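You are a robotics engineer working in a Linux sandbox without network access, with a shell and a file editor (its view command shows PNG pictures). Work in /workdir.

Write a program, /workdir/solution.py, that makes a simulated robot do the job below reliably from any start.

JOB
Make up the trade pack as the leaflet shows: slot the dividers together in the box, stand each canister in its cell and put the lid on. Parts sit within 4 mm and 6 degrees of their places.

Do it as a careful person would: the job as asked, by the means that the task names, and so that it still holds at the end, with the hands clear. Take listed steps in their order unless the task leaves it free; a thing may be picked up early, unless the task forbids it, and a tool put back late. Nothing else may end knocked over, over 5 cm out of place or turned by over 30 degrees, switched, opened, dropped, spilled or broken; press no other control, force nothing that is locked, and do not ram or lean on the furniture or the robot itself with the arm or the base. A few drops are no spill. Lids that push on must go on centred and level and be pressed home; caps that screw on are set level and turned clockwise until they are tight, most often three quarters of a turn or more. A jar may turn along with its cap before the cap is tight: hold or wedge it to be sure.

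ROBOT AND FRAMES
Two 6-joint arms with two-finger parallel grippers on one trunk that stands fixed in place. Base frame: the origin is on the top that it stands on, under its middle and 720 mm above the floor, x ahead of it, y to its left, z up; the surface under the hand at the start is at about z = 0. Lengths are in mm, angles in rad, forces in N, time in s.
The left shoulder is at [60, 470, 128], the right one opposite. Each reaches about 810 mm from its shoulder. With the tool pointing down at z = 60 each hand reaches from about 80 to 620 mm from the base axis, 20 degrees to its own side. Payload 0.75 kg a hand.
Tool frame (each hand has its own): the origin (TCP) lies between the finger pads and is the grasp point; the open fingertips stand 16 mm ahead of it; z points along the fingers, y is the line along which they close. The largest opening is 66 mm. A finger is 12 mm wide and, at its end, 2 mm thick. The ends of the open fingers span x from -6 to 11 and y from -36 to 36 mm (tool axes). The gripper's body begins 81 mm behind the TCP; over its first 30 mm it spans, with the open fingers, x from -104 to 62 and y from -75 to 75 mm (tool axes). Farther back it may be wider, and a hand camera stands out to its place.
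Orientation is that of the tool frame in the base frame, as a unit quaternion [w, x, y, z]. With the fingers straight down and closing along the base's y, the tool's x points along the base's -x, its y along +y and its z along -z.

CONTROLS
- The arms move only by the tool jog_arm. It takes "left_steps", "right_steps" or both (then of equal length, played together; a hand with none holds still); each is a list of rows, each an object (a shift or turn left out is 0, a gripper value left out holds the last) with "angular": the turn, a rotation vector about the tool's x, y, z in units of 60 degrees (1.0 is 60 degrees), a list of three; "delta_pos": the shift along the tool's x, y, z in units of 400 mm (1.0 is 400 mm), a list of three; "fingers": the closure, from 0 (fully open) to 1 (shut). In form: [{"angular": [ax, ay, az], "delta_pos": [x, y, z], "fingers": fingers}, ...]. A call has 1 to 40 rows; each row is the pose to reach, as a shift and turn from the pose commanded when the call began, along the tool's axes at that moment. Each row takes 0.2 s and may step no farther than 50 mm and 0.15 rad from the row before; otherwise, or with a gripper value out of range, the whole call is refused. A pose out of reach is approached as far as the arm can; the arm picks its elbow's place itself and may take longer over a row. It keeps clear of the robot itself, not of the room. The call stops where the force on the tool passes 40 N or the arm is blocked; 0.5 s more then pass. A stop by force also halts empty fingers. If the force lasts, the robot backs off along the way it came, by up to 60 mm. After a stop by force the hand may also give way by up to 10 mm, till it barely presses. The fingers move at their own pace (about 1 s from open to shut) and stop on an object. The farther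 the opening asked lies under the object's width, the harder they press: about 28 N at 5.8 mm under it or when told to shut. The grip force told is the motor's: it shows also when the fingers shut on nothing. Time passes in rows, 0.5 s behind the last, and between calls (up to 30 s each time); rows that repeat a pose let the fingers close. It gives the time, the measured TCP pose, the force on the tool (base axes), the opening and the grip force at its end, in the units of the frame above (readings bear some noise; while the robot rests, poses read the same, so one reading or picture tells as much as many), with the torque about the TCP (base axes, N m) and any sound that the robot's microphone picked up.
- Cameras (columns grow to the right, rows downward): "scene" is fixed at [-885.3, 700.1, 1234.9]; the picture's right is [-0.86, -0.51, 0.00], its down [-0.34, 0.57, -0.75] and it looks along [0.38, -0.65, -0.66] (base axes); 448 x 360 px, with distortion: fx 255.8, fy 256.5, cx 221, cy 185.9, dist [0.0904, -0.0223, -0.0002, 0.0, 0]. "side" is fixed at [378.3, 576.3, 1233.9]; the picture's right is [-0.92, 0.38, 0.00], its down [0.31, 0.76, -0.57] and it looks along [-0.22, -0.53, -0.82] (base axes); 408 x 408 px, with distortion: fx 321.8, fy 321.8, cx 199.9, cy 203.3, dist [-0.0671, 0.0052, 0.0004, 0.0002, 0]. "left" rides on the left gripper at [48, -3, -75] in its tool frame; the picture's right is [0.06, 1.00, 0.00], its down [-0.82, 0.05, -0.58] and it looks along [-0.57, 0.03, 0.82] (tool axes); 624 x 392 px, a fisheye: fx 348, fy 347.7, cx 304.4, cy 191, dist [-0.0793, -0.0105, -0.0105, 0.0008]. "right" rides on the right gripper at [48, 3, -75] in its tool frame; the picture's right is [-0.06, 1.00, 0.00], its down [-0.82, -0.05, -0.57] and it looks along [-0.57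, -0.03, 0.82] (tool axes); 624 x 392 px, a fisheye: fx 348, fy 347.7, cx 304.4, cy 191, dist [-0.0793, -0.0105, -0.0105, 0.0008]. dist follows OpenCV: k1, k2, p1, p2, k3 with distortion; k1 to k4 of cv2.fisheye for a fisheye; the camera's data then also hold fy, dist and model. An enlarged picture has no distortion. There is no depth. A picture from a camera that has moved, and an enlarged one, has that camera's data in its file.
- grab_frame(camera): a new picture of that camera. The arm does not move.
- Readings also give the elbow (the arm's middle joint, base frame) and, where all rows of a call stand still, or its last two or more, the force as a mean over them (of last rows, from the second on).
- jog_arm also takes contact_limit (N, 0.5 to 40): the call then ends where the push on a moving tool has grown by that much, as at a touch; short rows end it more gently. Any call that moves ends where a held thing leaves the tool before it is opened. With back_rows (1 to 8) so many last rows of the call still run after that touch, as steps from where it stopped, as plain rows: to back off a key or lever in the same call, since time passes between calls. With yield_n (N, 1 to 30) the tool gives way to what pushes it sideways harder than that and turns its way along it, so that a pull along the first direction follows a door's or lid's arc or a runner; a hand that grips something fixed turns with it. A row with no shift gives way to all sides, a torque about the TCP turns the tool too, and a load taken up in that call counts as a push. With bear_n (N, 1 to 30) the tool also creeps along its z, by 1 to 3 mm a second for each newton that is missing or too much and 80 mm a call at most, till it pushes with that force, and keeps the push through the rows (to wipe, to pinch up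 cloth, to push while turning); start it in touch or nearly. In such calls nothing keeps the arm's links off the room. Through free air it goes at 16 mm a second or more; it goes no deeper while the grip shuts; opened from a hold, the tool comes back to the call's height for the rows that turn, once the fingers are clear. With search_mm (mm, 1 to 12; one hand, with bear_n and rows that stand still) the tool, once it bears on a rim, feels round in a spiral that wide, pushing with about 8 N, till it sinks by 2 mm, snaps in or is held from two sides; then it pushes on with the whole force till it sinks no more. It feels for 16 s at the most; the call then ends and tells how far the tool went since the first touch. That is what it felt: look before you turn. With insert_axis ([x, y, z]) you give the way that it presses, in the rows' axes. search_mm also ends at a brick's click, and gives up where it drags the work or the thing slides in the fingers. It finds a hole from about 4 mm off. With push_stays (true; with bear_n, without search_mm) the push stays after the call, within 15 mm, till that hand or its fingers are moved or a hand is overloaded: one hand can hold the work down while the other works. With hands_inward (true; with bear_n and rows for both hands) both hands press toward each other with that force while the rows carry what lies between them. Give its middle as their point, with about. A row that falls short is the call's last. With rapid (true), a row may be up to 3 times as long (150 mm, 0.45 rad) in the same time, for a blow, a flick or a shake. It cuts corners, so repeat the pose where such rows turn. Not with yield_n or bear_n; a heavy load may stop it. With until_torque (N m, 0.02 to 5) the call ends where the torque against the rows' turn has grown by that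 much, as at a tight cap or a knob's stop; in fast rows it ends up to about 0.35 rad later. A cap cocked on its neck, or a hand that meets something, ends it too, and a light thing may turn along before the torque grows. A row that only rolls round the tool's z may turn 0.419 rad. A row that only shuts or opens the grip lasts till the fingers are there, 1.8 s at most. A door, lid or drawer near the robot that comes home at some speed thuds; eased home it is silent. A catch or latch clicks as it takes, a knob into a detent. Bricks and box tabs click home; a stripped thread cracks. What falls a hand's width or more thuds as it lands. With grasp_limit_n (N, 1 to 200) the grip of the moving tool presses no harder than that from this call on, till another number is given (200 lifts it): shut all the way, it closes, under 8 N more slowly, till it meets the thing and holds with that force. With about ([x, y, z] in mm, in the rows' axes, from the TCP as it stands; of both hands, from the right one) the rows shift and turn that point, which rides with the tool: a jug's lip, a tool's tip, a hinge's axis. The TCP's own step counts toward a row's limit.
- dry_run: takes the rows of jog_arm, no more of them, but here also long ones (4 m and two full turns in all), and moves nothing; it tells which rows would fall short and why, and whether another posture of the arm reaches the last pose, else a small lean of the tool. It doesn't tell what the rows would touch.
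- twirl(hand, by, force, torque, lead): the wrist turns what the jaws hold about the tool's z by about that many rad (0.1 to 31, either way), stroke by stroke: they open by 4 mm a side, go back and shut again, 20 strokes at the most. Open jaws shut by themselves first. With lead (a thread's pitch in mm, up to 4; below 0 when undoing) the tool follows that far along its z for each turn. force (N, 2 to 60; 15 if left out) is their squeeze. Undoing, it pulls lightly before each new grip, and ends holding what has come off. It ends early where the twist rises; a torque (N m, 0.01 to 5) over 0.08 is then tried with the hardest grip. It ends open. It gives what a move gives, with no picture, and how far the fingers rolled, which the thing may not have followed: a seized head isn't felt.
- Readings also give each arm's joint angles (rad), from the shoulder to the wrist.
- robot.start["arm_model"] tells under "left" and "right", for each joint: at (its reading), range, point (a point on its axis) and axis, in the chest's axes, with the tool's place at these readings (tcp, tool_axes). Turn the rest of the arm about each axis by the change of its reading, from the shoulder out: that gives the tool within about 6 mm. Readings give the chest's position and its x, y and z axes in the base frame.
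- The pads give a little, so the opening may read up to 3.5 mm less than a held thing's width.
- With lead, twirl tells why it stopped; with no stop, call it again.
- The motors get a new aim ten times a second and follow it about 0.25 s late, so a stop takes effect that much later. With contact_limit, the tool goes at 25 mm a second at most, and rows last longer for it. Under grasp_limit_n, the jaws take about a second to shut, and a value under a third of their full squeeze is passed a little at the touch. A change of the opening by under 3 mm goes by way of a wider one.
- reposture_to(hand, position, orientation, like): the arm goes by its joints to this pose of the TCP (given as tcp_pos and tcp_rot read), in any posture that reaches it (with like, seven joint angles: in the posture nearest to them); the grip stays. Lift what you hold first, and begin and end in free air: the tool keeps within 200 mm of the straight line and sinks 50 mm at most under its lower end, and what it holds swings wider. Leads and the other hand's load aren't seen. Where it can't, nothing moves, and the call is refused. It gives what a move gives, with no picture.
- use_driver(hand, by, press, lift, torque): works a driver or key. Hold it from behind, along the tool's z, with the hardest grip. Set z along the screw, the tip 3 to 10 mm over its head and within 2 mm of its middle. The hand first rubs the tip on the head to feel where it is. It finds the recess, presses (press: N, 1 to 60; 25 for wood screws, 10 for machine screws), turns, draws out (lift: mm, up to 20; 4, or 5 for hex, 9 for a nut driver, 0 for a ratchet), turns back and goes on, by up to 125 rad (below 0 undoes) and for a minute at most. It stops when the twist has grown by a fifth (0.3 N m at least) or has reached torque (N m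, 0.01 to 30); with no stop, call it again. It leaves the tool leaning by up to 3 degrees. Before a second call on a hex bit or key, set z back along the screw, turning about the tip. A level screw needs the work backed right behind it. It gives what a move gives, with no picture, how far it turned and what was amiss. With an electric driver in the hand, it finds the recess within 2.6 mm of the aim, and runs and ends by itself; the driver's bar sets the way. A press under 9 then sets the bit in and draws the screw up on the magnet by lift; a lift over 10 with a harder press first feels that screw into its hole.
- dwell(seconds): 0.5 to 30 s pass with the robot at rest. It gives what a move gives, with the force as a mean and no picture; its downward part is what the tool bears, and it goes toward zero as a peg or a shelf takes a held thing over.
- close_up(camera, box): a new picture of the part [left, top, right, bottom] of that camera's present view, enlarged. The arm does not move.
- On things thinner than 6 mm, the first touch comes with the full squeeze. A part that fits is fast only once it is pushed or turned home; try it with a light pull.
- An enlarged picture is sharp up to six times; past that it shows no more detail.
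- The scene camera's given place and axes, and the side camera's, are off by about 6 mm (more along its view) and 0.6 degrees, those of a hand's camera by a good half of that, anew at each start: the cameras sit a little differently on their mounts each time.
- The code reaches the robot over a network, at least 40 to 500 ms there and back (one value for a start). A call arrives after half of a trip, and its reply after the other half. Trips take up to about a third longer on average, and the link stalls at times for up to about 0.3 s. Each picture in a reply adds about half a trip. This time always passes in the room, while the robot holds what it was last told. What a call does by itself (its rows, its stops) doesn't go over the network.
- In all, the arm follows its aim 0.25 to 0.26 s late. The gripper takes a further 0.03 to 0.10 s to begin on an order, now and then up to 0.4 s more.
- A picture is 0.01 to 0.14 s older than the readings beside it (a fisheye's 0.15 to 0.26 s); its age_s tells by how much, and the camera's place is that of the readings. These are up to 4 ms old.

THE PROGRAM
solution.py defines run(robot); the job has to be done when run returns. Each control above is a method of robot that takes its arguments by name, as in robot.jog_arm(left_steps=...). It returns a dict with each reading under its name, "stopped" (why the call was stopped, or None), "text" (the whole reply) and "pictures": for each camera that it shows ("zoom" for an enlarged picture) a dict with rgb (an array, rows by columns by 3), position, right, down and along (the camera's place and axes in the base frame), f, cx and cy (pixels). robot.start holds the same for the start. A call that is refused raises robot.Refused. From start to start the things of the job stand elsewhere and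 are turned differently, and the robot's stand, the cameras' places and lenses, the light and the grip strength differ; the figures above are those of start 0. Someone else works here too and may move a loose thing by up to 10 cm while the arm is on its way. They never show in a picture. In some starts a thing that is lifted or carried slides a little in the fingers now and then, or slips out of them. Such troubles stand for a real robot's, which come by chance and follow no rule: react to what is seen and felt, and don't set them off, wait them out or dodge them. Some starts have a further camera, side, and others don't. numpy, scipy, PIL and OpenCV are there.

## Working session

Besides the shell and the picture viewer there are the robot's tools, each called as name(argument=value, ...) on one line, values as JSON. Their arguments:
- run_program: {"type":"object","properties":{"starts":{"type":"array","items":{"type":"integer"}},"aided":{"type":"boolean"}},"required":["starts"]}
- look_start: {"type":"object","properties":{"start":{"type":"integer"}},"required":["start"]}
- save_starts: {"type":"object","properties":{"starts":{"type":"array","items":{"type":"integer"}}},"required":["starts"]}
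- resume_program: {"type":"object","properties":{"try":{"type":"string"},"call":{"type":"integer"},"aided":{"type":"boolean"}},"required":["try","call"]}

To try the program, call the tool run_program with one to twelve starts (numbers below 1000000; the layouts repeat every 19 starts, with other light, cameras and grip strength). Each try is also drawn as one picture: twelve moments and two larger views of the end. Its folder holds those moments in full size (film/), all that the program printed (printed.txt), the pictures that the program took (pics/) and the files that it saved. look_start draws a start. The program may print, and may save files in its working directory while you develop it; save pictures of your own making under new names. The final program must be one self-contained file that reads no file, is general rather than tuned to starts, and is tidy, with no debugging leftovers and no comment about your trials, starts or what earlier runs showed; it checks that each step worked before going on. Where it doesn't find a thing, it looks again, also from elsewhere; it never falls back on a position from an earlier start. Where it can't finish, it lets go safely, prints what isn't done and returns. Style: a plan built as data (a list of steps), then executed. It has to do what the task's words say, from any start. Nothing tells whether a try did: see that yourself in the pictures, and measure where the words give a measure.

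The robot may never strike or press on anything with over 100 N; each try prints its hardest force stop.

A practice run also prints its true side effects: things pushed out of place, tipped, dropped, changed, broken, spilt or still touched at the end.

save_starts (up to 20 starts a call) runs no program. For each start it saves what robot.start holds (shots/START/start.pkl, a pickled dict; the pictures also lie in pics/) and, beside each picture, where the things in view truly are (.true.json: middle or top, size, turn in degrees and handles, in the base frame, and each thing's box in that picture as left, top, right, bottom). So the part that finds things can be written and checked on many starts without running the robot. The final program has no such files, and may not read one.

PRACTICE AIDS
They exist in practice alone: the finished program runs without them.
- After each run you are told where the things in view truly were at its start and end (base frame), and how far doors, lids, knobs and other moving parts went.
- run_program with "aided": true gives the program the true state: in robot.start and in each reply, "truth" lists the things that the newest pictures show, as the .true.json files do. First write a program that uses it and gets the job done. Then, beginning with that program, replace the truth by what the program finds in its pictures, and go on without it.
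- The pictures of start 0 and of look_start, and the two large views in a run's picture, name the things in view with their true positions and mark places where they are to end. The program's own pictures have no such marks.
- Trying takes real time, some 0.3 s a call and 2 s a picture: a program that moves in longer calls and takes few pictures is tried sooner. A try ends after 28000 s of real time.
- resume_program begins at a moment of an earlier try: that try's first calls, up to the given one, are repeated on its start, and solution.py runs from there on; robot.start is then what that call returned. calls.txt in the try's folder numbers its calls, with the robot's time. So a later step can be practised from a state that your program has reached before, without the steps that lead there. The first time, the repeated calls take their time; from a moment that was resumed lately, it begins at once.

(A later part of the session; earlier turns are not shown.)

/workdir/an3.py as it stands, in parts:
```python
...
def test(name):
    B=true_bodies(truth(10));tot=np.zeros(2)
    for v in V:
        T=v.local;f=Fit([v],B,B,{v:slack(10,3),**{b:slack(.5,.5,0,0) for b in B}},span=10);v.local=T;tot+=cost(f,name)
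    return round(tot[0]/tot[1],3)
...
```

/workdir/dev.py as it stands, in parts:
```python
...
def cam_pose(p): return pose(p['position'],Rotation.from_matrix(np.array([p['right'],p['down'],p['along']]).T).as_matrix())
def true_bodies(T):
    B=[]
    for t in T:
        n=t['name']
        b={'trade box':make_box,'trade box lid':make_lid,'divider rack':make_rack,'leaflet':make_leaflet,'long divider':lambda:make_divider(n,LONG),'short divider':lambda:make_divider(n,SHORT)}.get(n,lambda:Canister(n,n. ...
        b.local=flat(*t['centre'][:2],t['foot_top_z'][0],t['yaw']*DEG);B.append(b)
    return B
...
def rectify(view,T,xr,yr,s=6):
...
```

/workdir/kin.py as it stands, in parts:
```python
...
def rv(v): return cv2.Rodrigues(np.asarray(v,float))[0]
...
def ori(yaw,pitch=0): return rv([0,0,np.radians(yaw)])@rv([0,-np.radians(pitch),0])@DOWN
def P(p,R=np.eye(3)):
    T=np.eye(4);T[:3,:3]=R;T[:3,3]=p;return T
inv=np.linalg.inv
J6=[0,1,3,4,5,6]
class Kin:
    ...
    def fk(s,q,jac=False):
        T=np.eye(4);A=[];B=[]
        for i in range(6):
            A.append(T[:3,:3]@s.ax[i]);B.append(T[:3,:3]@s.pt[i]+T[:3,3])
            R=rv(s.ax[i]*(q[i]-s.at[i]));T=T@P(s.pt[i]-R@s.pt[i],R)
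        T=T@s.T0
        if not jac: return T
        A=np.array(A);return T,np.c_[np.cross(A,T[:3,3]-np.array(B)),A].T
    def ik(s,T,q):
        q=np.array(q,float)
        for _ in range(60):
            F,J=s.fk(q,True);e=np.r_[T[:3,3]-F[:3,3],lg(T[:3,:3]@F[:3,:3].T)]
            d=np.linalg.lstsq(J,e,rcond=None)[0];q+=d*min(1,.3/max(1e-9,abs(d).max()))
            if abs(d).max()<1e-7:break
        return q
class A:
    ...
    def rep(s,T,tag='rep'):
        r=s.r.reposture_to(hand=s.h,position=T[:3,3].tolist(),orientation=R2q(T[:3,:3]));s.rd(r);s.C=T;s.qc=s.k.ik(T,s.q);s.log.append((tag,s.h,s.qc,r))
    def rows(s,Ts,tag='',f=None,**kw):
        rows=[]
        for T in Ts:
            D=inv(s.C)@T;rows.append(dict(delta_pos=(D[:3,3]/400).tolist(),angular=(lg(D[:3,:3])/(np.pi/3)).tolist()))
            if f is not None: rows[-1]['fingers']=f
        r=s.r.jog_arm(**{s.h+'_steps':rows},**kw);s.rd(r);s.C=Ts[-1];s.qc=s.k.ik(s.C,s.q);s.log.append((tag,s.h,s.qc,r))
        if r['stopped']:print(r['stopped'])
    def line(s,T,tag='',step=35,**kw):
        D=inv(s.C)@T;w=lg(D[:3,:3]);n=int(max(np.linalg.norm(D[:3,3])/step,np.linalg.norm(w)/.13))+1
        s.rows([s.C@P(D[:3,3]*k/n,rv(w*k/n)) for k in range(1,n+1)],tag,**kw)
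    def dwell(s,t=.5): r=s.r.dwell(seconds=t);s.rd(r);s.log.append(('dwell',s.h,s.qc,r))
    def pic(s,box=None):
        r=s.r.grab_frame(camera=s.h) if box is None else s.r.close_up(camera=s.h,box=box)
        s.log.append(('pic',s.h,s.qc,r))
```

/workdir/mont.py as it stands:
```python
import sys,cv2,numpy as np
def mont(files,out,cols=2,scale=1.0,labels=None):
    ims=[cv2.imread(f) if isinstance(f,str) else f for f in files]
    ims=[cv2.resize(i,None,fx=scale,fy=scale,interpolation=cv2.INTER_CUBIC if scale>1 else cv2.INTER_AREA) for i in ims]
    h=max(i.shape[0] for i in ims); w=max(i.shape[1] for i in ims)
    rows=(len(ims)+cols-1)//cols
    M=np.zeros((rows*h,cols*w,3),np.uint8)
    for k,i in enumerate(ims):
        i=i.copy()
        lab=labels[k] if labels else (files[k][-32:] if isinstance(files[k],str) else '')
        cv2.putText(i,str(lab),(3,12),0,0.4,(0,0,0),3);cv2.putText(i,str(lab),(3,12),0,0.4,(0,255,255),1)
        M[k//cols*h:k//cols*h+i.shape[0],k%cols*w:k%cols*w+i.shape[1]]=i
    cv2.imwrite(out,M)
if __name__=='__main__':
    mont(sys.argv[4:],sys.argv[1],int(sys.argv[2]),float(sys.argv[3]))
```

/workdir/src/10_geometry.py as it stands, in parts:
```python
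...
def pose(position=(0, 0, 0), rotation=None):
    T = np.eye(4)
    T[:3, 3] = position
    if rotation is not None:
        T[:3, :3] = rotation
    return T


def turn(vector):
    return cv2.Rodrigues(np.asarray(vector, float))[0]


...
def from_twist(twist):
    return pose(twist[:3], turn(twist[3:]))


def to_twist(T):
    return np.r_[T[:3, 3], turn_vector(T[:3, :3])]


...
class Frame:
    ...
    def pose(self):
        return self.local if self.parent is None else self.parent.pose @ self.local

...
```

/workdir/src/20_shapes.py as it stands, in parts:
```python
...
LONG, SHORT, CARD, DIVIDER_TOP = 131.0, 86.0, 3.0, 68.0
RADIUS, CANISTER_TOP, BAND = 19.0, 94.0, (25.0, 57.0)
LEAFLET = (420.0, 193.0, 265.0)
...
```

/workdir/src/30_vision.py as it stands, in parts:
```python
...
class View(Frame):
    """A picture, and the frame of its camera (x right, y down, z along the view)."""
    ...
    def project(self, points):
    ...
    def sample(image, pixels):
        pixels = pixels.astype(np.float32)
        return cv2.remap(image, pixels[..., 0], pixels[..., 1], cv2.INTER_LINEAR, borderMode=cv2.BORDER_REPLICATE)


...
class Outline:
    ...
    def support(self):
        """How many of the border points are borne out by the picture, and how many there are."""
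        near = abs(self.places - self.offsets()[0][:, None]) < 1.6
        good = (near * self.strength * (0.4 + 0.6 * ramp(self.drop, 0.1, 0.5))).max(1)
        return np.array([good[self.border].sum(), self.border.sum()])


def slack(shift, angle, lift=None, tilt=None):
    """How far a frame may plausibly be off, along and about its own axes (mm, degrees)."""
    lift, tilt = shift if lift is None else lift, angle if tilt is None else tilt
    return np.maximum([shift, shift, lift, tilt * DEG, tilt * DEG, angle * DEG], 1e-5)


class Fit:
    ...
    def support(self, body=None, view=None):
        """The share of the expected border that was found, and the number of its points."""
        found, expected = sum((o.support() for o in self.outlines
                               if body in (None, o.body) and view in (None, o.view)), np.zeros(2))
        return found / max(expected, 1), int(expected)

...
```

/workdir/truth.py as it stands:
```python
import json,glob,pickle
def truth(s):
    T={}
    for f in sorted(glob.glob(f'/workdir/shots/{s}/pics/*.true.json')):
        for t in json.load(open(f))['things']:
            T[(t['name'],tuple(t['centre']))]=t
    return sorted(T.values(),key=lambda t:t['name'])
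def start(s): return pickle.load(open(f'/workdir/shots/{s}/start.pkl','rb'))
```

View /workdir/v/b.png

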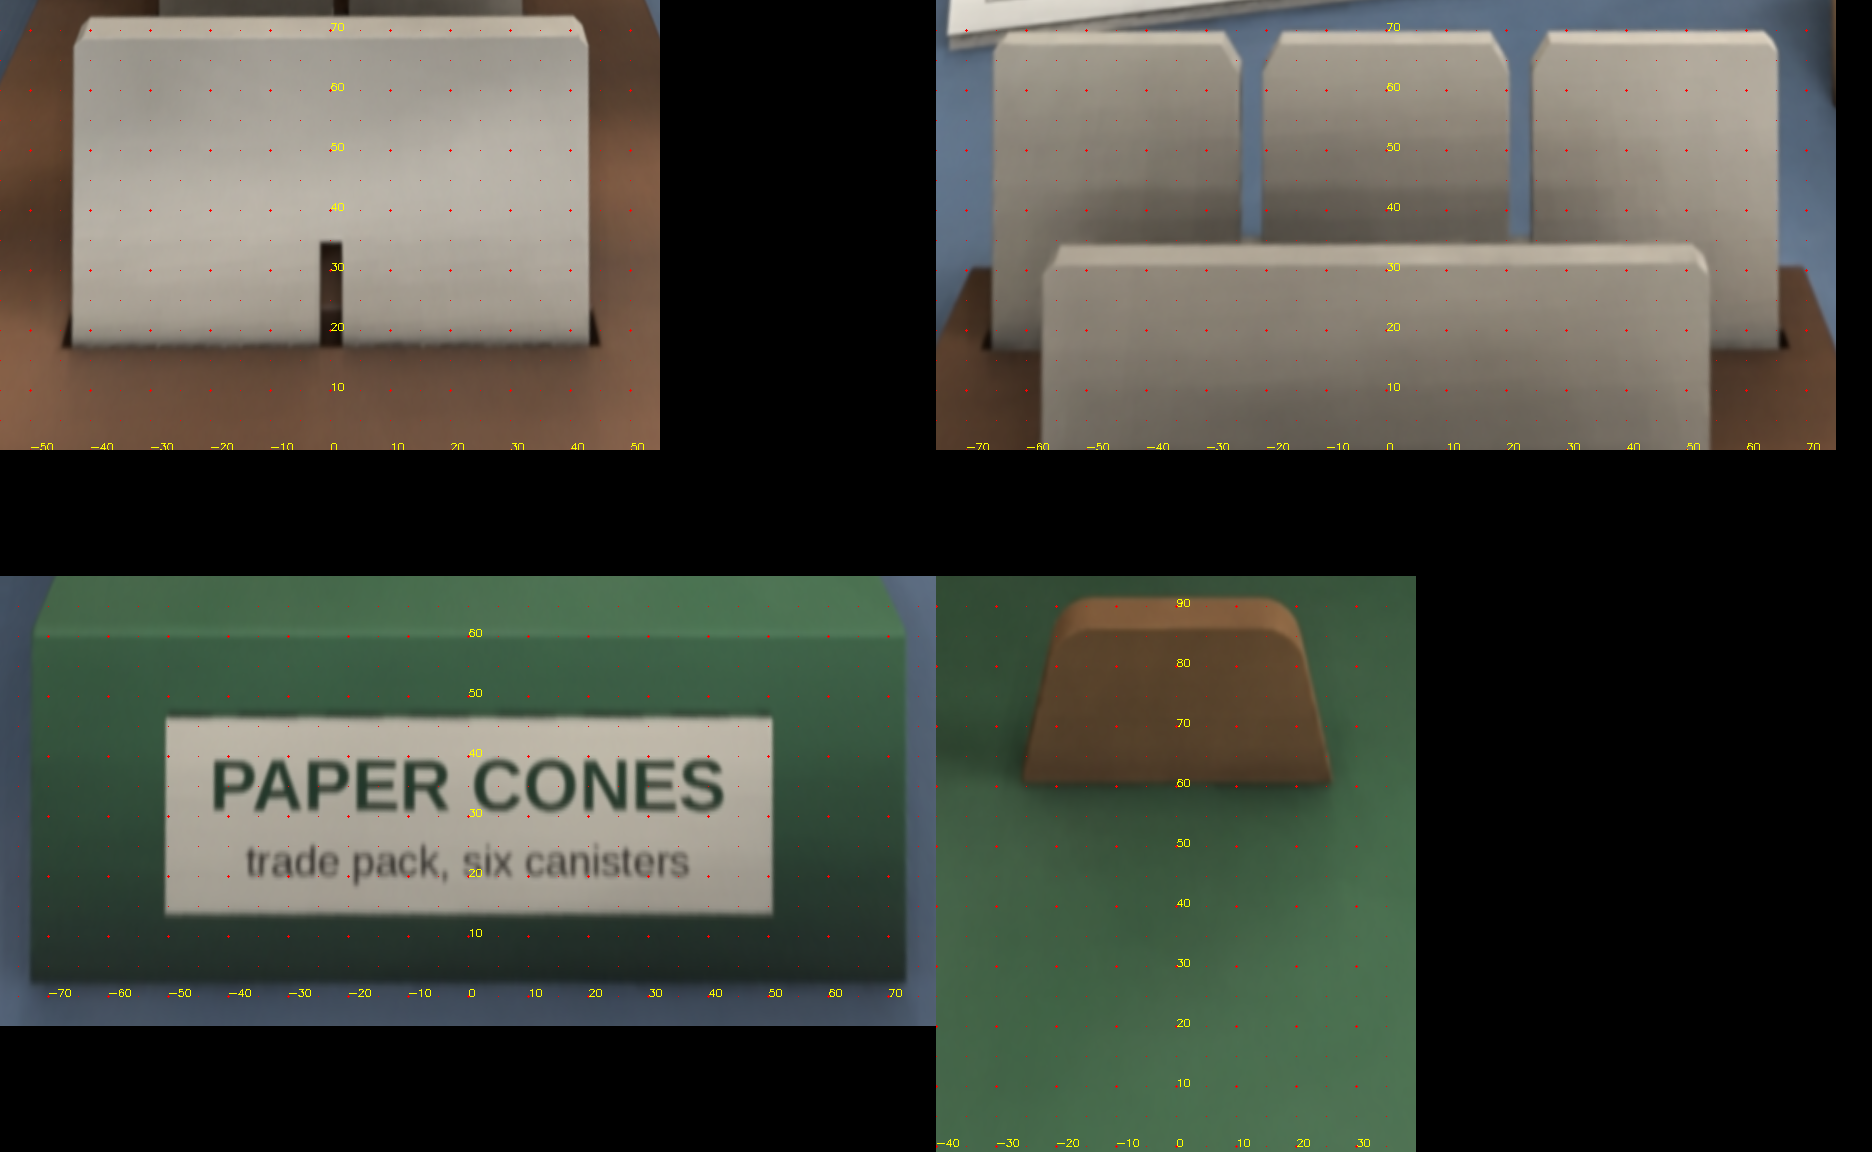

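```bash
cd /workdir; sed -i 's/;v.local=T;tot+=cost(f,name)/;tot+=cost(f,name);v.local=T/' an3.py; python3 an3.py | tr '\n' ';'
cat > an4.py <<'E'
import dev
from dev import *
from kin import Kin,J6
dev.LID=(146,101,58);dev.BAND=(29.5,60.2)
out={}
for s in (10,29,48):
    log=pickle.load(open(f'runs/006_start{s}/log.pkl','rb'));st=log[0][3]
    B=[b for b in true_bodies(truth(10)) if b.name!='leaflet']
    D=[];last=st;prev=None;dd=[]
    for tag,h,qc,r in log[1:]:
        if tag!='pic': last=r;continue
        p=list(r['pictures'].values())[0];v=View(p,cam_pose(p));T0=v.local
        if 'model' not in p: v.local=prev
        for k in range(2): f=Fit([v],B,B,{v:slack(10,3)},span=int(p['f']*.13) if k==0 else 12)
        if 'model' in p:
            if f.support()[0]>.5 and f.support()[1]>100: D.append((h,np.array(last[h+'_joint angles'])[J6],qc,T0,v.local,f.information,f.support(),last))
        elif f.support()[0]>.6: dd.append(to_twist(inv(prev)@v.local)*[1,1,1,1e3,1e3,1e3])
        prev=v.local
    out[s]=(st,D);print(s,len(D),'zoom-raw',np.median(dd,0),np.median(np.abs(dd),0))
pickle.dump(out,open('an4.pkl','wb'))
for h,q,qc,T0,T,I,sup,_ in out[29][1]: print(h[0],q,to_twist(inv(T0)@T)*[1,1,1,57.3,57.3,57.3],round(sup[0],2),sup[1])
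E
python3 an4.py
```

```text
lid 55 0.489;lid 56 0.571;lid 57 0.651;lid 58 0.665;lid 59 0.567;lid 60 0.541;lidw -1 0.672;lidw -0.5 0.671;lidw 0 0.665;lidw 0.5 0.654;wall 1.5 0.414;wall 2 0.444;wall 2.5 0.465;wall 3 0.441;wall 3.5 0.402;boxw -1 0.473;boxw -0.5 0.476;boxw 0 0.465;boxw 0.5 0.452;band 26 0.298;band 27 0.321;band 28 0.342;band 29 0.344;band 30 0.324;band 31 0.306;band 32 0.295;band 58 0.354;band 59 0.382;band 60 0.39;band 61 0.37;band 62 0.348;band 63 0.327;10 53 zoom-raw [-0.1  -0.13 -0.4   0.7  -1.14  0.7 ] [0.41 0.41 0.4  1.24 1.7  1.14]
29 54 zoom-raw [ 0.11 -0.27 -0.36 -0.3  -1.82 -0.5 ] [0.68 0.31 0.43 1.49 2.3  2.  ]
48 54 zoom-raw [ 0.01 -0.22 -0.46  0.12 -1.46  0.83] [0.81 0.26 0.46 0.65 2.34 1.95]
l [ 0.28 -0.34  1.83 -0.    1.67 -0.42] [  0.11   4.   -10.9   -1.24   0.71   1.17] 0.77 442
l [1.16 0.5  1.07 0.   1.59 0.03] [-4.8   4.08 -9.18 -1.28  0.18  0.56] 0.6 491
l [ 1.11  0.51  1.06 -0.    1.59  0.03] [-4.78  3.86 -9.25 -1.28  0.2   0.64] 0.61 488
l [ 1.13  0.53  1.06 -0.    1.59  0.03] [-4.9   4.26 -9.06 -1.26  0.22  0.61] 0.61 483
l [1.13 0.51 1.06 0.   1.59 0.03] [-4.8   3.87 -9.09 -1.3   0.25  0.61] 0.64 490
l [1.13 0.52 1.09 0.   1.59 0.03] [-4.54  3.91 -9.12 -1.28  0.2   0.59] 0.61 482
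l [ 1.13  0.52  1.04 -0.    1.6   0.03] [-5.02  4.17 -9.07 -1.27  0.26  0.61] 0.64 490
l [1.13 0.52 1.07 0.04 1.59 0.03] [-5.09  3.94 -8.83 -1.28  0.23  0.59] 0.59 472
l [ 1.13  0.52  1.07 -0.04  1.59  0.03] [-4.7   4.3  -9.52 -1.27  0.24  0.62] 0.59 480
l [1.13 0.52 1.06 0.   1.64 0.03] [-4.77  3.84 -9.05 -1.27  0.18  0.57] 0.63 502
l [1.13 0.51 1.06 0.   1.54 0.03] [-4.91  4.51 -9.16 -1.29  0.18  0.62] 0.64 502
l [1.13 0.51 1.06 0.   1.59 0.07] [-4.92  3.86 -9.33 -1.29  0.18  0.59] 0.59 488
l [ 1.13  0.51  1.06  0.    1.59 -0.01] [-4.73  4.5  -9.25 -1.23  0.26  0.63] 0.61 484
l [ 1.19  0.29  1.56 -0.04  1.09  0.17] [-4.24  4.95 -9.28 -1.29 -0.22  0.37] 0.66 533
l [ 0.99  0.5   1.    0.05  1.64 -1.02] [-2.55  7.77 -6.59 -0.56  1.13  1.33] 0.77 619
l [1.15 0.58 0.85 0.02 1.82 0.3 ] [-4.16  2.42 -9.86 -1.26 -0.17  0.36] 0.63 469
l [ 0.96  0.43  1.28  0.15  1.36 -0.98] [-2.41  7.45 -6.35 -0.58  1.01  1.34] 0.72 589
l [ 1.03  0.86  0.5   0.05  1.82 -1.83] [ 1.44  9.53 -6.36  0.58  1.13  1.53] 0.54 634
l [ 1.23  0.79  0.58 -0.01  1.8   1.35] [  1.67  -0.08 -12.42  -0.29  -1.36  -0.16] 0.75 565
l [ 1.15  0.89  0.22 -0.03  2.04  0.36] [ -5.11   4.74 -10.61  -1.19  -0.21   0.27] 0.66 463
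l [ 0.89  0.73  0.73  0.23  1.69 -1.58] [-0.14  7.8  -5.59  0.16  1.19  1.51] 0.69 665
l [ 1.36  0.51  1.11 -0.18  1.47  1.12] [ -1.62   2.41 -12.62  -0.43  -1.19  -0.2 ] 0.68 552
l [ 1.11  0.91  0.23  0.01  2.   -0.35] [-3.66  8.09 -7.66 -1.1   0.54  0.77] 0.67 439
l [ 1.2   0.29  1.51 -0.1   1.17  0.52] [ -3.83   3.76 -10.87  -1.17  -0.53   0.14] 0.6 496
l [ 1.26  0.78  0.65 -0.09  1.71  1.5 ] [  1.91   1.18 -12.74   0.14  -1.35  -0.27] 0.69 578
l [ 1.04  0.94  0.23  0.08  1.97 -0.88] [-1.16  9.87 -6.6  -0.64  0.94  1.21] 0.73 517
l [ 1.04  0.94  0.27  0.09  1.93 -0.94] [-2.47  8.71 -6.24 -0.52  1.04  1.26] 0.71 527
r [ 0.28 -0.34  1.83  0.    1.67 -0.41] [-2.67 -0.06  0.79  2.44 -1.31 -3.13] 0.68 558
r [1.13 0.38 1.26 0.   1.52 0.01] [-2.34 -2.39  1.64  1.15 -1.65 -3.7 ] 0.66 442
r [ 1.08  0.38  1.26  0.    1.51 -0.  ] [-2.34 -1.76  1.85  1.31 -1.64 -3.69] 0.59 468
r [ 1.1   0.39  1.27  0.    1.51 -0.  ] [-0.6  -0.88  1.55  1.51 -2.1  -3.97] 0.63 494
r [ 1.1   0.38  1.27  0.    1.51 -0.  ] [-1.46 -2.21  2.1   1.29 -1.88 -3.83] 0.6 470
r [ 1.1   0.39  1.29  0.    1.51 -0.  ] [-2.25 -2.81  1.55  1.1  -1.77 -3.69] 0.54 469
r [ 1.1   0.39  1.25  0.    1.52 -0.  ] [-0.92 -0.47  1.83  1.68 -1.97 -3.95] 0.67 487
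r [ 1.1   0.39  1.28  0.05  1.51 -0.  ] [-1.77 -2.43  1.93  1.21 -1.75 -3.75] 0.64 492
r [ 1.1   0.38  1.27 -0.05  1.51  0.  ] [-2.06 -1.    1.46  1.43 -1.74 -3.79] 0.56 466
r [1.1  0.38 1.27 0.   1.56 0.  ] [-2.25 -2.59  1.81  1.08 -1.78 -3.63] 0.53 462
r [1.1  0.38 1.27 0.   1.47 0.  ] [-1.8  -0.27  2.01  1.73 -1.7  -4.  ] 0.7 485
r [1.1  0.38 1.27 0.   1.51 0.04] [-1.09 -1.56  1.58  1.22 -1.98 -3.93] 0.66 501
r [ 1.1   0.38  1.27 -0.    1.51 -0.04] [-1.9  -2.45  1.22  1.28 -1.72 -3.7 ] 0.58 444
r [ 0.85  0.89  0.27  0.21  2.06 -1.83] [ 0.57 -2.58  4.78  2.72  1.66  0.47] 0.66 625
r [1.15 0.53 0.94 0.07 1.74 1.22] [-1.1  -5.3   5.53 -2.58 -0.92 -2.49] 0.69 524
r [ 1.03  0.64  0.88  0.    1.66 -1.65] [-3.8  -2.55  0.51  3.21  2.12 -0.82] 0.56 615
r [ 0.89  0.56  1.07  0.23  1.55 -1.64] [-3.81 -3.22  1.3   3.28  2.43 -0.86] 0.62 552
r [ 0.96  0.64  0.77  0.05  1.78 -1.99] [-2.44 -2.1   0.83  2.72  2.45  0.01] 0.6 666
r [ 0.84  0.31  1.33  0.19  1.43 -1.06] [-3.03 -1.99  0.91  3.57  0.84 -2.4 ] 0.8 455
r [ 1.05  0.39  1.14 -0.01  1.66 -0.77] [-2.14 -1.65  0.13  3.18 -0.58 -2.49] 0.87 477
r [ 1.03  0.55  0.86 -0.07  1.77 -1.64] [-2.77 -1.4   0.24  3.31  1.67 -0.72] 0.62 644
r [ 1.22  0.46  1.07 -0.02  1.65  0.79] [-1.82 -3.63  4.66 -1.41 -1.49 -3.27] 0.71 585
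r [1.13 0.56 1.   0.04 1.69 0.6 ] [-1.83 -3.44  3.88 -0.68 -1.84 -3.35] 0.69 640
r [ 1.26  0.81  0.53 -0.12  1.89  2.11] [-2.13 -5.63  3.45 -2.95  1.32 -0.56] 0.68 492
r [ 0.98  0.37  1.16  0.04  1.61 -0.81] [-1.72 -1.59  0.42  3.27 -0.4  -2.57] 0.83 455
r [ 0.99  0.53  0.99  0.02  1.66 -1.56] [-2.54 -1.67  0.04  3.51  1.64 -1.09] 0.65 624
r [ 1.03  0.69  0.76 -0.01  1.72 -2.43] [-2.74 -4.23  0.92  1.39  3.32  0.37] 0.59 642
```

```bash
cd /workdir; cat > an5.py <<'E'
from dev import *
from kin import Kin,J6,q2R
from scipy.optimize import least_squares
out=pickle.load(open('an4.pkl','rb'))
for s,(st,D) in out.items():
  for h in ('left','right'):
    k=Kin(st,h);d=[x for x in D if x[0]==h]
    M=inv(k.fk(k.at))@cam_pose(st['pictures'][h])
    Q=[k.ik(x[3]@inv(M),x[1]) if x[1][2]>.4 else x[1] for x in d]
    for mode in ('off','off+sag','off+sag+gain'):
        def res(p,raw=False):
            r=[]
            for x,q in zip(d,Q):
                T,J=k.fk(q,True);g=-J[2]/500
                dq=p[:6].copy()
                if 'sag' in mode: dq+=p[12:18]*g
                if 'gain' in mode: dq+=p[18:24]*(q-Q[1])
                e=to_twist(inv(k.fk(q+dq)@M@from_twist(p[6:12]))@x[4]);r.append(e*[1,1,1,57.3,57.3,57.3] if raw else e/[.5,.5,.5,.002,.002,.002])
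            if raw:return np.array(r)
            return np.r_[np.ravel(r),p/np.r_[[.04]*6,[2.5]*3,[.005]*3,[.02]*6,[.02]*6]]
        p=least_squares(res,np.zeros(24),loss='soft_l1',x_scale=np.r_[[.04]*6,[2.5]*3,[.005]*3,[.02]*12]).x
        print(s,h,mode,res(p,True).std(0),'|',p[:6]/DEG,p[6:9],p[9:12]/DEG,p[13:15]/DEG, p[18:]/DEG if 'gain' in mode else '')
print(M)
E
python3 an5.py
```

```text
10 left off [0.88 0.57 0.74 0.08 0.1  0.06] | [ 0.53 -0.59  0.52 -0.02 -1.29  0.09] [ 1.32 -2.21  5.45] [-0.16  0.28  0.14] [0. 0.] 
10 left off+sag [0.91 0.58 0.52 0.09 0.1  0.05] | [ 0.53 -1.07  0.82 -0.02 -1.34  0.09] [ 1.29 -2.13  5.46] [-0.14  0.28  0.14] [ 0.44 -0.42] 
10 left off+sag+gain [0.74 0.46 0.66 0.1  0.1  0.06] | [ 0.52 -1.3   0.6  -0.02 -1.48  0.08] [ 1.23 -1.84  5.25] [-0.12  0.29  0.14] [0.62 0.22] [ 0.11 -0.47 -0.46  0.2  -0.32  0.02]
10 right off [0.47 0.91 0.79 0.19 0.11 0.09] | [ 0.7   1.14 -1.54 -3.03  1.76 -1.19] [-0.49  7.87 -3.81] [-0.01  0.16  0.09] [0. 0.] 
10 right off+sag [0.46 0.88 0.81 0.19 0.1  0.09] | [ 0.7   1.27 -2.2  -3.04  1.79 -1.19] [-0.51  7.82 -3.76] [-0.01  0.16  0.09] [-0.12  1.08] 
10 right off+sag+gain [0.49 0.8  0.7  0.18 0.1  0.1 ] | [ 0.69  0.61 -1.51 -3.05  1.79 -1.2 ] [-0.35  7.86 -4.6 ] [-0.06  0.17  0.09] [ 0.71 -0.16] [-0.69 -0.74 -0.34  0.27 -0.79 -0.04]
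29 left off [0.93 0.7  0.91 0.05 0.12 0.06] | [ 0.62 -0.64  0.51 -0.13 -1.31  0.1 ] [ 0.04  3.35 -7.59] [0.16 0.43 0.2 ] [0. 0.] 
29 left off+sag [0.97 0.69 0.65 0.05 0.12 0.06] | [ 0.61 -1.16  0.6  -0.13 -1.29  0.09] [-0.06  3.27 -7.4 ] [0.18 0.43 0.21] [ 0.49 -0.17] 
29 left off+sag+gain [0.78 0.59 0.78 0.06 0.13 0.07] | [ 0.62 -1.54  0.7  -0.13 -1.39  0.09] [-0.05  3.6  -7.33] [0.18 0.43 0.2 ] [ 0.79 -0.05] [ 0.21 -0.5  -0.44  0.03 -0.51  0.07]
29 right off [0.86 0.85 0.83 0.16 0.19 0.1 ] | [ 0.87  0.85 -0.85 -3.19  1.24 -1.17] [-0.25 -2.07  0.05] [ 0.18 -0.21 -0.15] [0. 0.] 
29 right off+sag [0.87 0.84 0.81 0.16 0.18 0.1 ] | [ 0.87  0.93 -0.96 -3.2   1.26 -1.18] [-0.25 -2.13  0.07] [ 0.19 -0.21 -0.15] [-0.07  0.16] 
29 right off+sag+gain [0.76 0.79 0.76 0.16 0.18 0.1 ] | [ 0.85  0.64 -0.54 -3.22  1.36 -1.14] [-0.2  -2.42  0.1 ] [ 0.15 -0.21 -0.15] [ 0.29 -0.7 ] [-0.36 -0.17  0.07  0.17 -0.23  0.02]
48 left off [0.96 0.66 0.95 0.08 0.08 0.08] | [ 0.58 -0.66  0.35 -0.   -1.16  0.2 ] [-2.57 -2.51  3.98] [0.21 0.11 0.1 ] [0. 0.] 
48 left off+sag [0.99 0.61 0.68 0.09 0.09 0.08] | [ 0.58 -1.27  0.51 -0.   -1.14  0.2 ] [-2.61 -2.58  4.21] [0.22 0.12 0.1 ] [ 0.57 -0.26] 
48 left off+sag+gain [0.75 0.52 0.85 0.1  0.08 0.1 ] | [ 0.59 -1.27  0.18 -0.   -1.21  0.2 ] [-2.58 -2.45  4.37] [0.23 0.11 0.1 ] [0.51 0.48] [ 0.22 -0.4  -0.47 -0.08 -0.37 -0.01]
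48 right off [1.03 0.55 0.45 0.09 0.07 0.05] | [ 1.06  0.89 -1.09 -3.06  1.37 -0.09] [ 0.24  3.03 -2.94] [-0.01 -0.11 -0.08] [0. 0.] 
48 right off+sag [1.04 0.54 0.41 0.09 0.07 0.06] | [ 1.07  0.98 -1.31 -3.06  1.37 -0.09] [ 0.24  3.01 -2.94] [-0.01 -0.11 -0.08] [-0.11  0.37] 
48 right off+sag+gain [0.56 0.33 0.35 0.1  0.12 0.07] | [ 1.38  0.51 -0.64 -3.07  1.24 -0.08] [ 0.47  3.68 -4.05] [-0.04 -0.1  -0.08] [ 0.5  -0.09] [-0.54  0.1   0.7  -0.07  0.57 -0.05]
[[ -0.06  -0.82  -0.57  47.46]
 [  1.    -0.05  -0.03   2.04]
 [ -0.    -0.58   0.82 -74.54]
 [  0.     0.     0.     1.  ]]
```

```bash
cd /workdir
cat kin.py > solution.py; cat >> solution.py <<'E'
def run(robot):
    log=[('start',None,None,robot.start)]
    l=A(robot,'left',log);r=A(robot,'right',log)
    l.rep(P([300,400,260],ori(-40)));r.rep(P([300,-400,260],ori(40)))
    for f in (1,.75,.5,.25,0):
        for a in (l,r): a.rows([a.C],'grip',f=f);a.dwell();a.pic();a.pic([154,40,454,340])
    l.line(P([250,100,170],ori(0)))
    r.line(P([250,-170,330],ori(90,50)));r.dwell();r.pic();r.pic([124,10,484,370])
    l.line(P([250,100,170],ori(-90)));r.dwell();r.pic();r.pic([124,10,484,370])
    l.line(P([250,100,170],ori(0)))
    r.line(P([300,-400,260],ori(40)))
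    p=robot.start['pictures']['scene']
    for c in ('scene','side'):
        p=robot.start['pictures'][c];d=np.array([250,200,300])-p['position'];u=p['cx']+p['f']*(d@p['right'])/(d@p['along']);v=p['cy']+p['f']*(d@p['down'])/(d@p['along'])
        log.append(('pic',c,None,robot.close_up(camera=c,box=[max(0,int(u-60)),int(v-60),int(u+60),int(v+60)])))
    Rb=rv([0,0,np.radians(27)]);g=np.array([292,-18,0])+Rb@[0,45,0]
    l.line(P(g+[0,0,130],ori(27)));l.pic();l.line(P(g+[0,0,58],ori(27)),step=15);l.pic();l.rows([l.C],f=1);print(l.last['text']);l.pic()
    l.line(P(g+[0,0,90],ori(27)),step=10);l.pic()
    l.line(P(g+[10,60,150],ori(-10)),step=10);l.pic()
    l.line(P(g+[5,35,150],ori(-10)),step=10)
    l.line(P(g+[15,55,58],ori(-10)),step=8);l.rows([l.C],f=.5);l.line(P(g+[15,55,160],ori(-10)));l.pic()
    pickle.dump(log,open('log.pkl','wb'))
E
```

```text
(no output)
```

run_program(starts=[29], aided=true)

```text
start 29: the program ran to its end; ended at 69 s after 70 calls; force stops 0; side effects: none; picture: runs/007_start29/film.png
truly, at the start (base frame, mm): trade box middle [292.0, -18.0, 29.0], turned 27.0 degrees; long divider middle [265.0, 178.0, 40.0], turned -102.0 degrees; short divider middle [221.0, 187.0, 40.0], turned -102.0 degrees; short divider middle [176.0, 196.0, 40.0], turned -102.0 degrees; red canister middle [225.0, -294.0, 47.0], turned 152.0 degrees; red canister middle [130.0, -275.0, 47.0], turned 108.0 degrees; yellow canister middle [152.0, -123.0, 47.0], turned -129.0 degrees; yellow canister middle [168.0, 47.0, 47.0], turned 104.0 degrees; blue canister middle [177.0, -392.0, 47.0], turned -140.0 degrees; blue canister middle [292.0, -179.0, 47.0], turned -30.0 degrees; trade box lid middle [434.0, -325.0, 42.0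], turned -123.0 degrees; divider rack middle [221.0, 187.0, 12.0], turned -102.0 degrees; leaflet middle [494.0, 60.0, 133.0], turned -90.0 degrees
truly, at the end (base frame, mm): trade box middle [280.0, 28.0, 29.0], turned -10.0 degrees; long divider middle [265.0, 178.0, 40.0], turned -102.0 degrees; short divider middle [221.0, 187.0, 40.0], turned -102.0 degrees; short divider middle [176.0, 196.0, 40.0], turned -102.0 degrees; red canister middle [225.0, -294.0, 47.0], turned 152.0 degrees; red canister middle [130.0, -275.0, 47.0], turned 108.0 degrees; yellow canister middle [152.0, -123.0, 47.0], turned -129.0 degrees; yellow canister middle [168.0, 47.0, 47.0], turned 104.0 degrees; blue canister middle [177.0, -392.0, 47.0], turned -140.0 degrees; blue canister middle [292.0, -179.0, 47.0], turned -30.0 degrees; trade box lid middle [434.0, -325.0, 42.0], turned -123.0 degrees; divider rack middle [221.0, 187.0, 12.0], turned -102.0 degrees; leaflet middle [494.0, 60.0, 133.0], turned -90.0 degrees
clock: 57.1
left_tcp_pos: [271.3, 23.9, 53.3]
left_tcp_rot: [-0.002, -0.234, 0.972, 0.007]
left_ft_force: [-2.6, 3.8, 0.4]
left_mean force: [-1.73, 3.5, 1.02]
left_moment: [-0.14, -0.13, -0.02]
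left_grip_width: 2.0
left_gripper_force: 32.6
left_joint angles: [1.127, 0.569, 0.0, 1.325, 0.002, 1.26, 1.597]
left_elbow: [148.3, 279.7, 349.8]
right_tcp_pos: [299.2, -400.6, 256.1]
right_tcp_rot: [-0.007, -0.344, 0.939, 0.0]
right_ft_force: [-2.6, -0.6, -2.5]
right_mean force: [-3.01, -1.16, -3.03]
right_moment: [0.1, -0.14, 0.02]
right_grip_width: 65.9
right_gripper_force: 0.0
right_joint angles: [0.284, -0.351, 0.0, 1.836, -0.002, 1.67, -0.417]
right_elbow: [14.9, -483.6, 427.7]
left joints allow a turn about the tool's z of: [4.538, -1.396]
chest position: [0.0, 0.1, 128.0]
chest axes: [[1.0, 0.0, 0.0], [0.0, 1.0, 0.0], [0.0, 0.0, 1.0]]
```

```bash
cd /workdir; cat > an6.py <<'E'
from dev import *
log=pickle.load(open('runs/007_start29/log.pkl','rb'))
P=[list(r['pictures'].values())[0] for t,h,q,r in log if t=='pic']
print(len(P))
mont([p['rgb'][...,::-1] for p in [P[21],P[23],P[24],P[25],P[28],P[30]]],'v/a.png',3,.9)
E
python3 an6.py
```

```text
32
```

View /workdir/v/a.png

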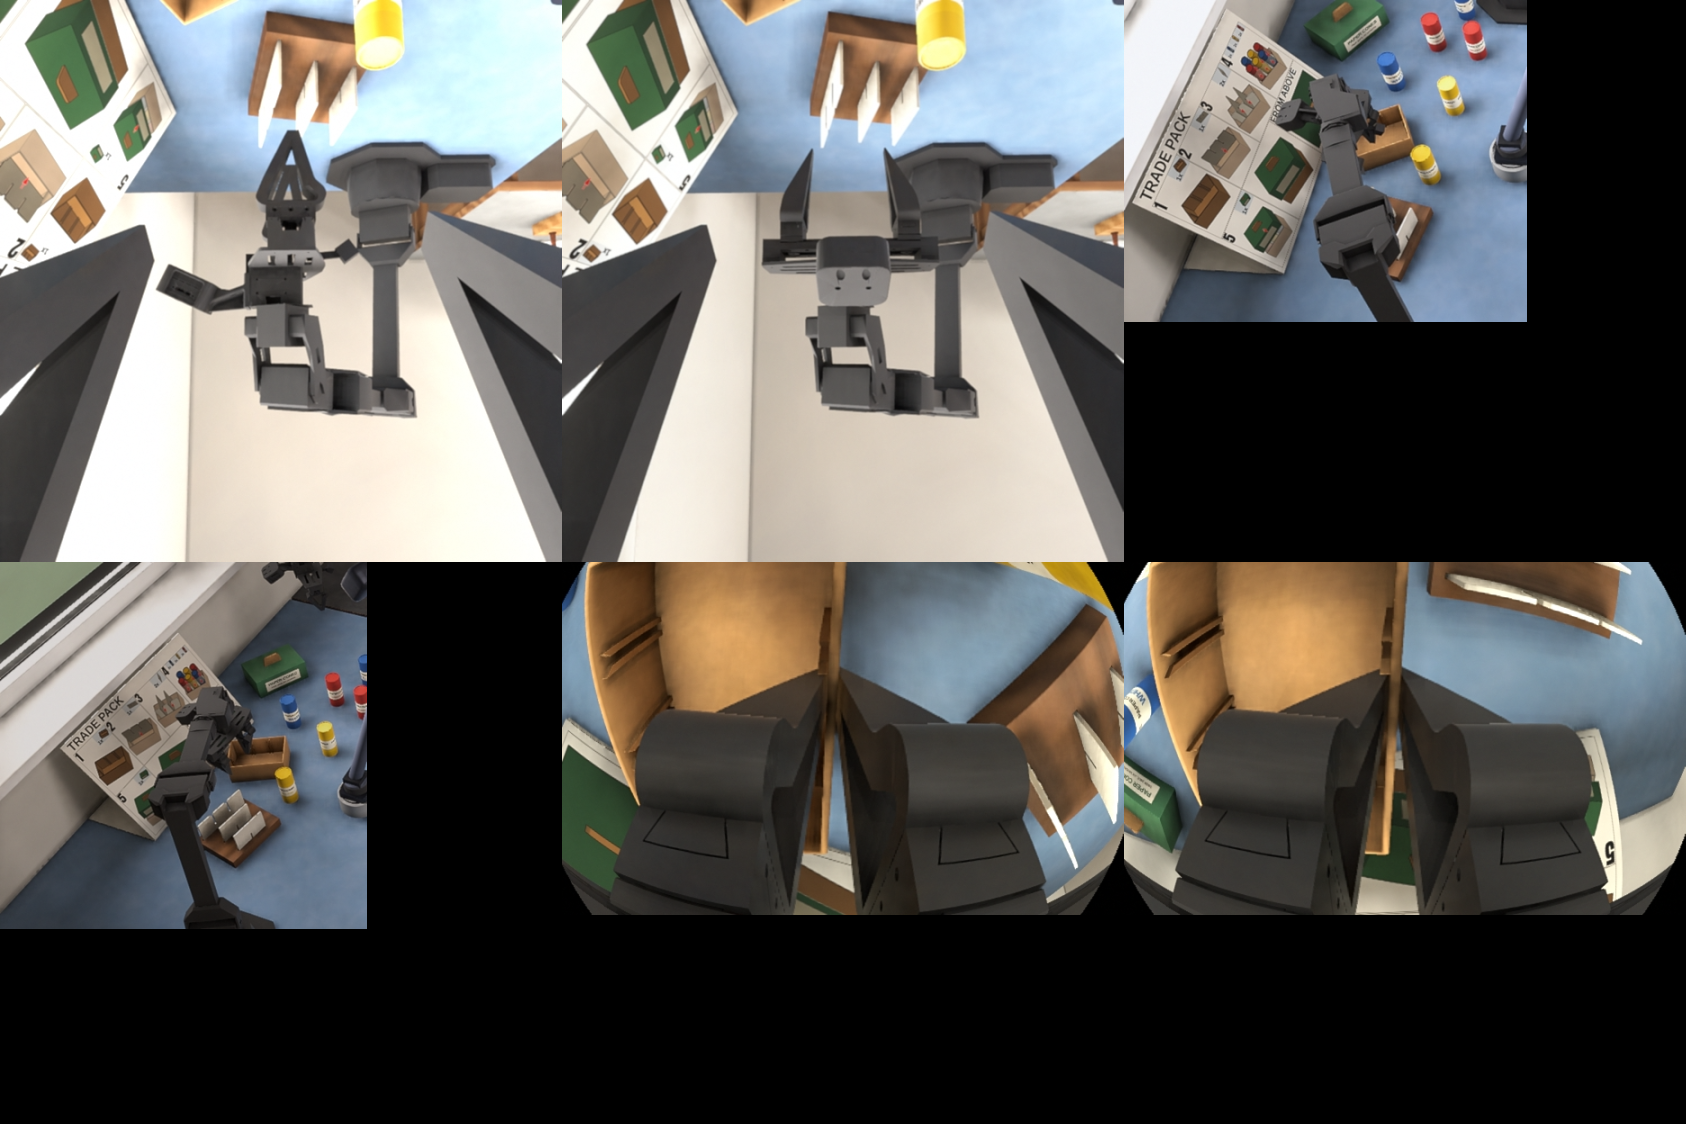

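```bash
cd /workdir; sed -i 's/^LID = .*/LID = (145.6, 100.6, 57.8)/; s/^BOX = .*/BOX = (137.6, 92.6, 58.0)/; s/(25.0, 57.0)/(28.6, 59.8)/' src/20_shapes.py; cat > an6.py <<'E'
from dev import *
from kin import Kin,J6
log=pickle.load(open('runs/007_start29/log.pkl','rb'));st=log[0][3]
P=[];last=st
for t,h,q,r in log:
    if t=='pic':P.append((list(r['pictures'].values())[0],last))
    else:last=r
kl=Kin(st,'left');kr=Kin(st,'right')
dl=np.array([0.62,-0.64,0.51,-0.13,-1.31,0.1])*DEG;dr=np.array([0.87,0.85,-0.85,-3.19,1.24,-1.17])*DEG
Mr=inv(kr.fk(kr.at))@cam_pose(st['pictures']['right'])@from_twist(np.r_[-.25,-2.07,.05,.18*DEG,-.21*DEG,-.15*DEG])
B=true_bodies(truth(10));R=[]
for i,pl in ((21,pose((0,-36,0),turn((np.pi/2,0,0)))),(23,pose((0,0,0),np.array([[0,0,1.],[1,0,0],[0,1,0]])))):
    p,l=P[i];v=View(p,kr.fk(np.array(l['right_joint angles'])[J6]+dr)@Mr);Fit([v],B,B,{v:slack(2,.3)})
    T=kl.fk(np.array(l['left_joint angles'])[J6]+dl)
    R.append(rectify(v,T@pl,(-110,85),(-240,25),4))
mont(R,'v/a.png',2)
R=[]
for i in (24,25):
    p,l=P[i];v=View(p,cam_pose(p));Fit([v],B,B,{v:slack(6,.6)})
    R.append(rectify(v,pose((0,0,0)),(300,800),(-200,500),1)[...,:]*0+View.sample(v.rgb,v.project(np.stack([*np.meshgrid(np.arange(300,800),np.arange(500,-200,-1)),np.zeros((700,500))],-1)))[...,::-1].astype(np.uint8))
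    print(v.pose[:3,3])
    x=np.arange(560,1400);prof=View.sample(v.rgb,v.project(np.c_[x,np.full(len(x),-260 if i==24 else -420),0*x])[None])[0].mean(1);g=np.gradient(cv2.GaussianBlur(prof[None],(0,0),2)[0])
    print([(int(x[k]),round(float(g[k]),1)) for k in range(1,len(x)-1) if abs(g[k])>1.2 and abs(g[k])>=max(abs(g[k-1]),abs(g[k+1]))])
E
python3 an6.py
```

```text
[-308.59  840.37 1393.7 ]
[(563, 9.0), (574, -1.3), (596, -7.9), (616, -5.2), (637, 11.6), (644, -2.9), (651, 10.0), (690, -10.9), (701, 14.8), (747, -11.7), (755, 14.1), (782, 5.2)]
[-822.91 1108.89 1590.08]
[(596, 2.7), (612, 1.9), (835, 4.5), (870, 4.3), (1034, -3.2), (1053, 5.1), (1127, 2.4), (1163, -12.6), (1198, 10.4), (1219, -12.2), (1281, 8.4)]
```

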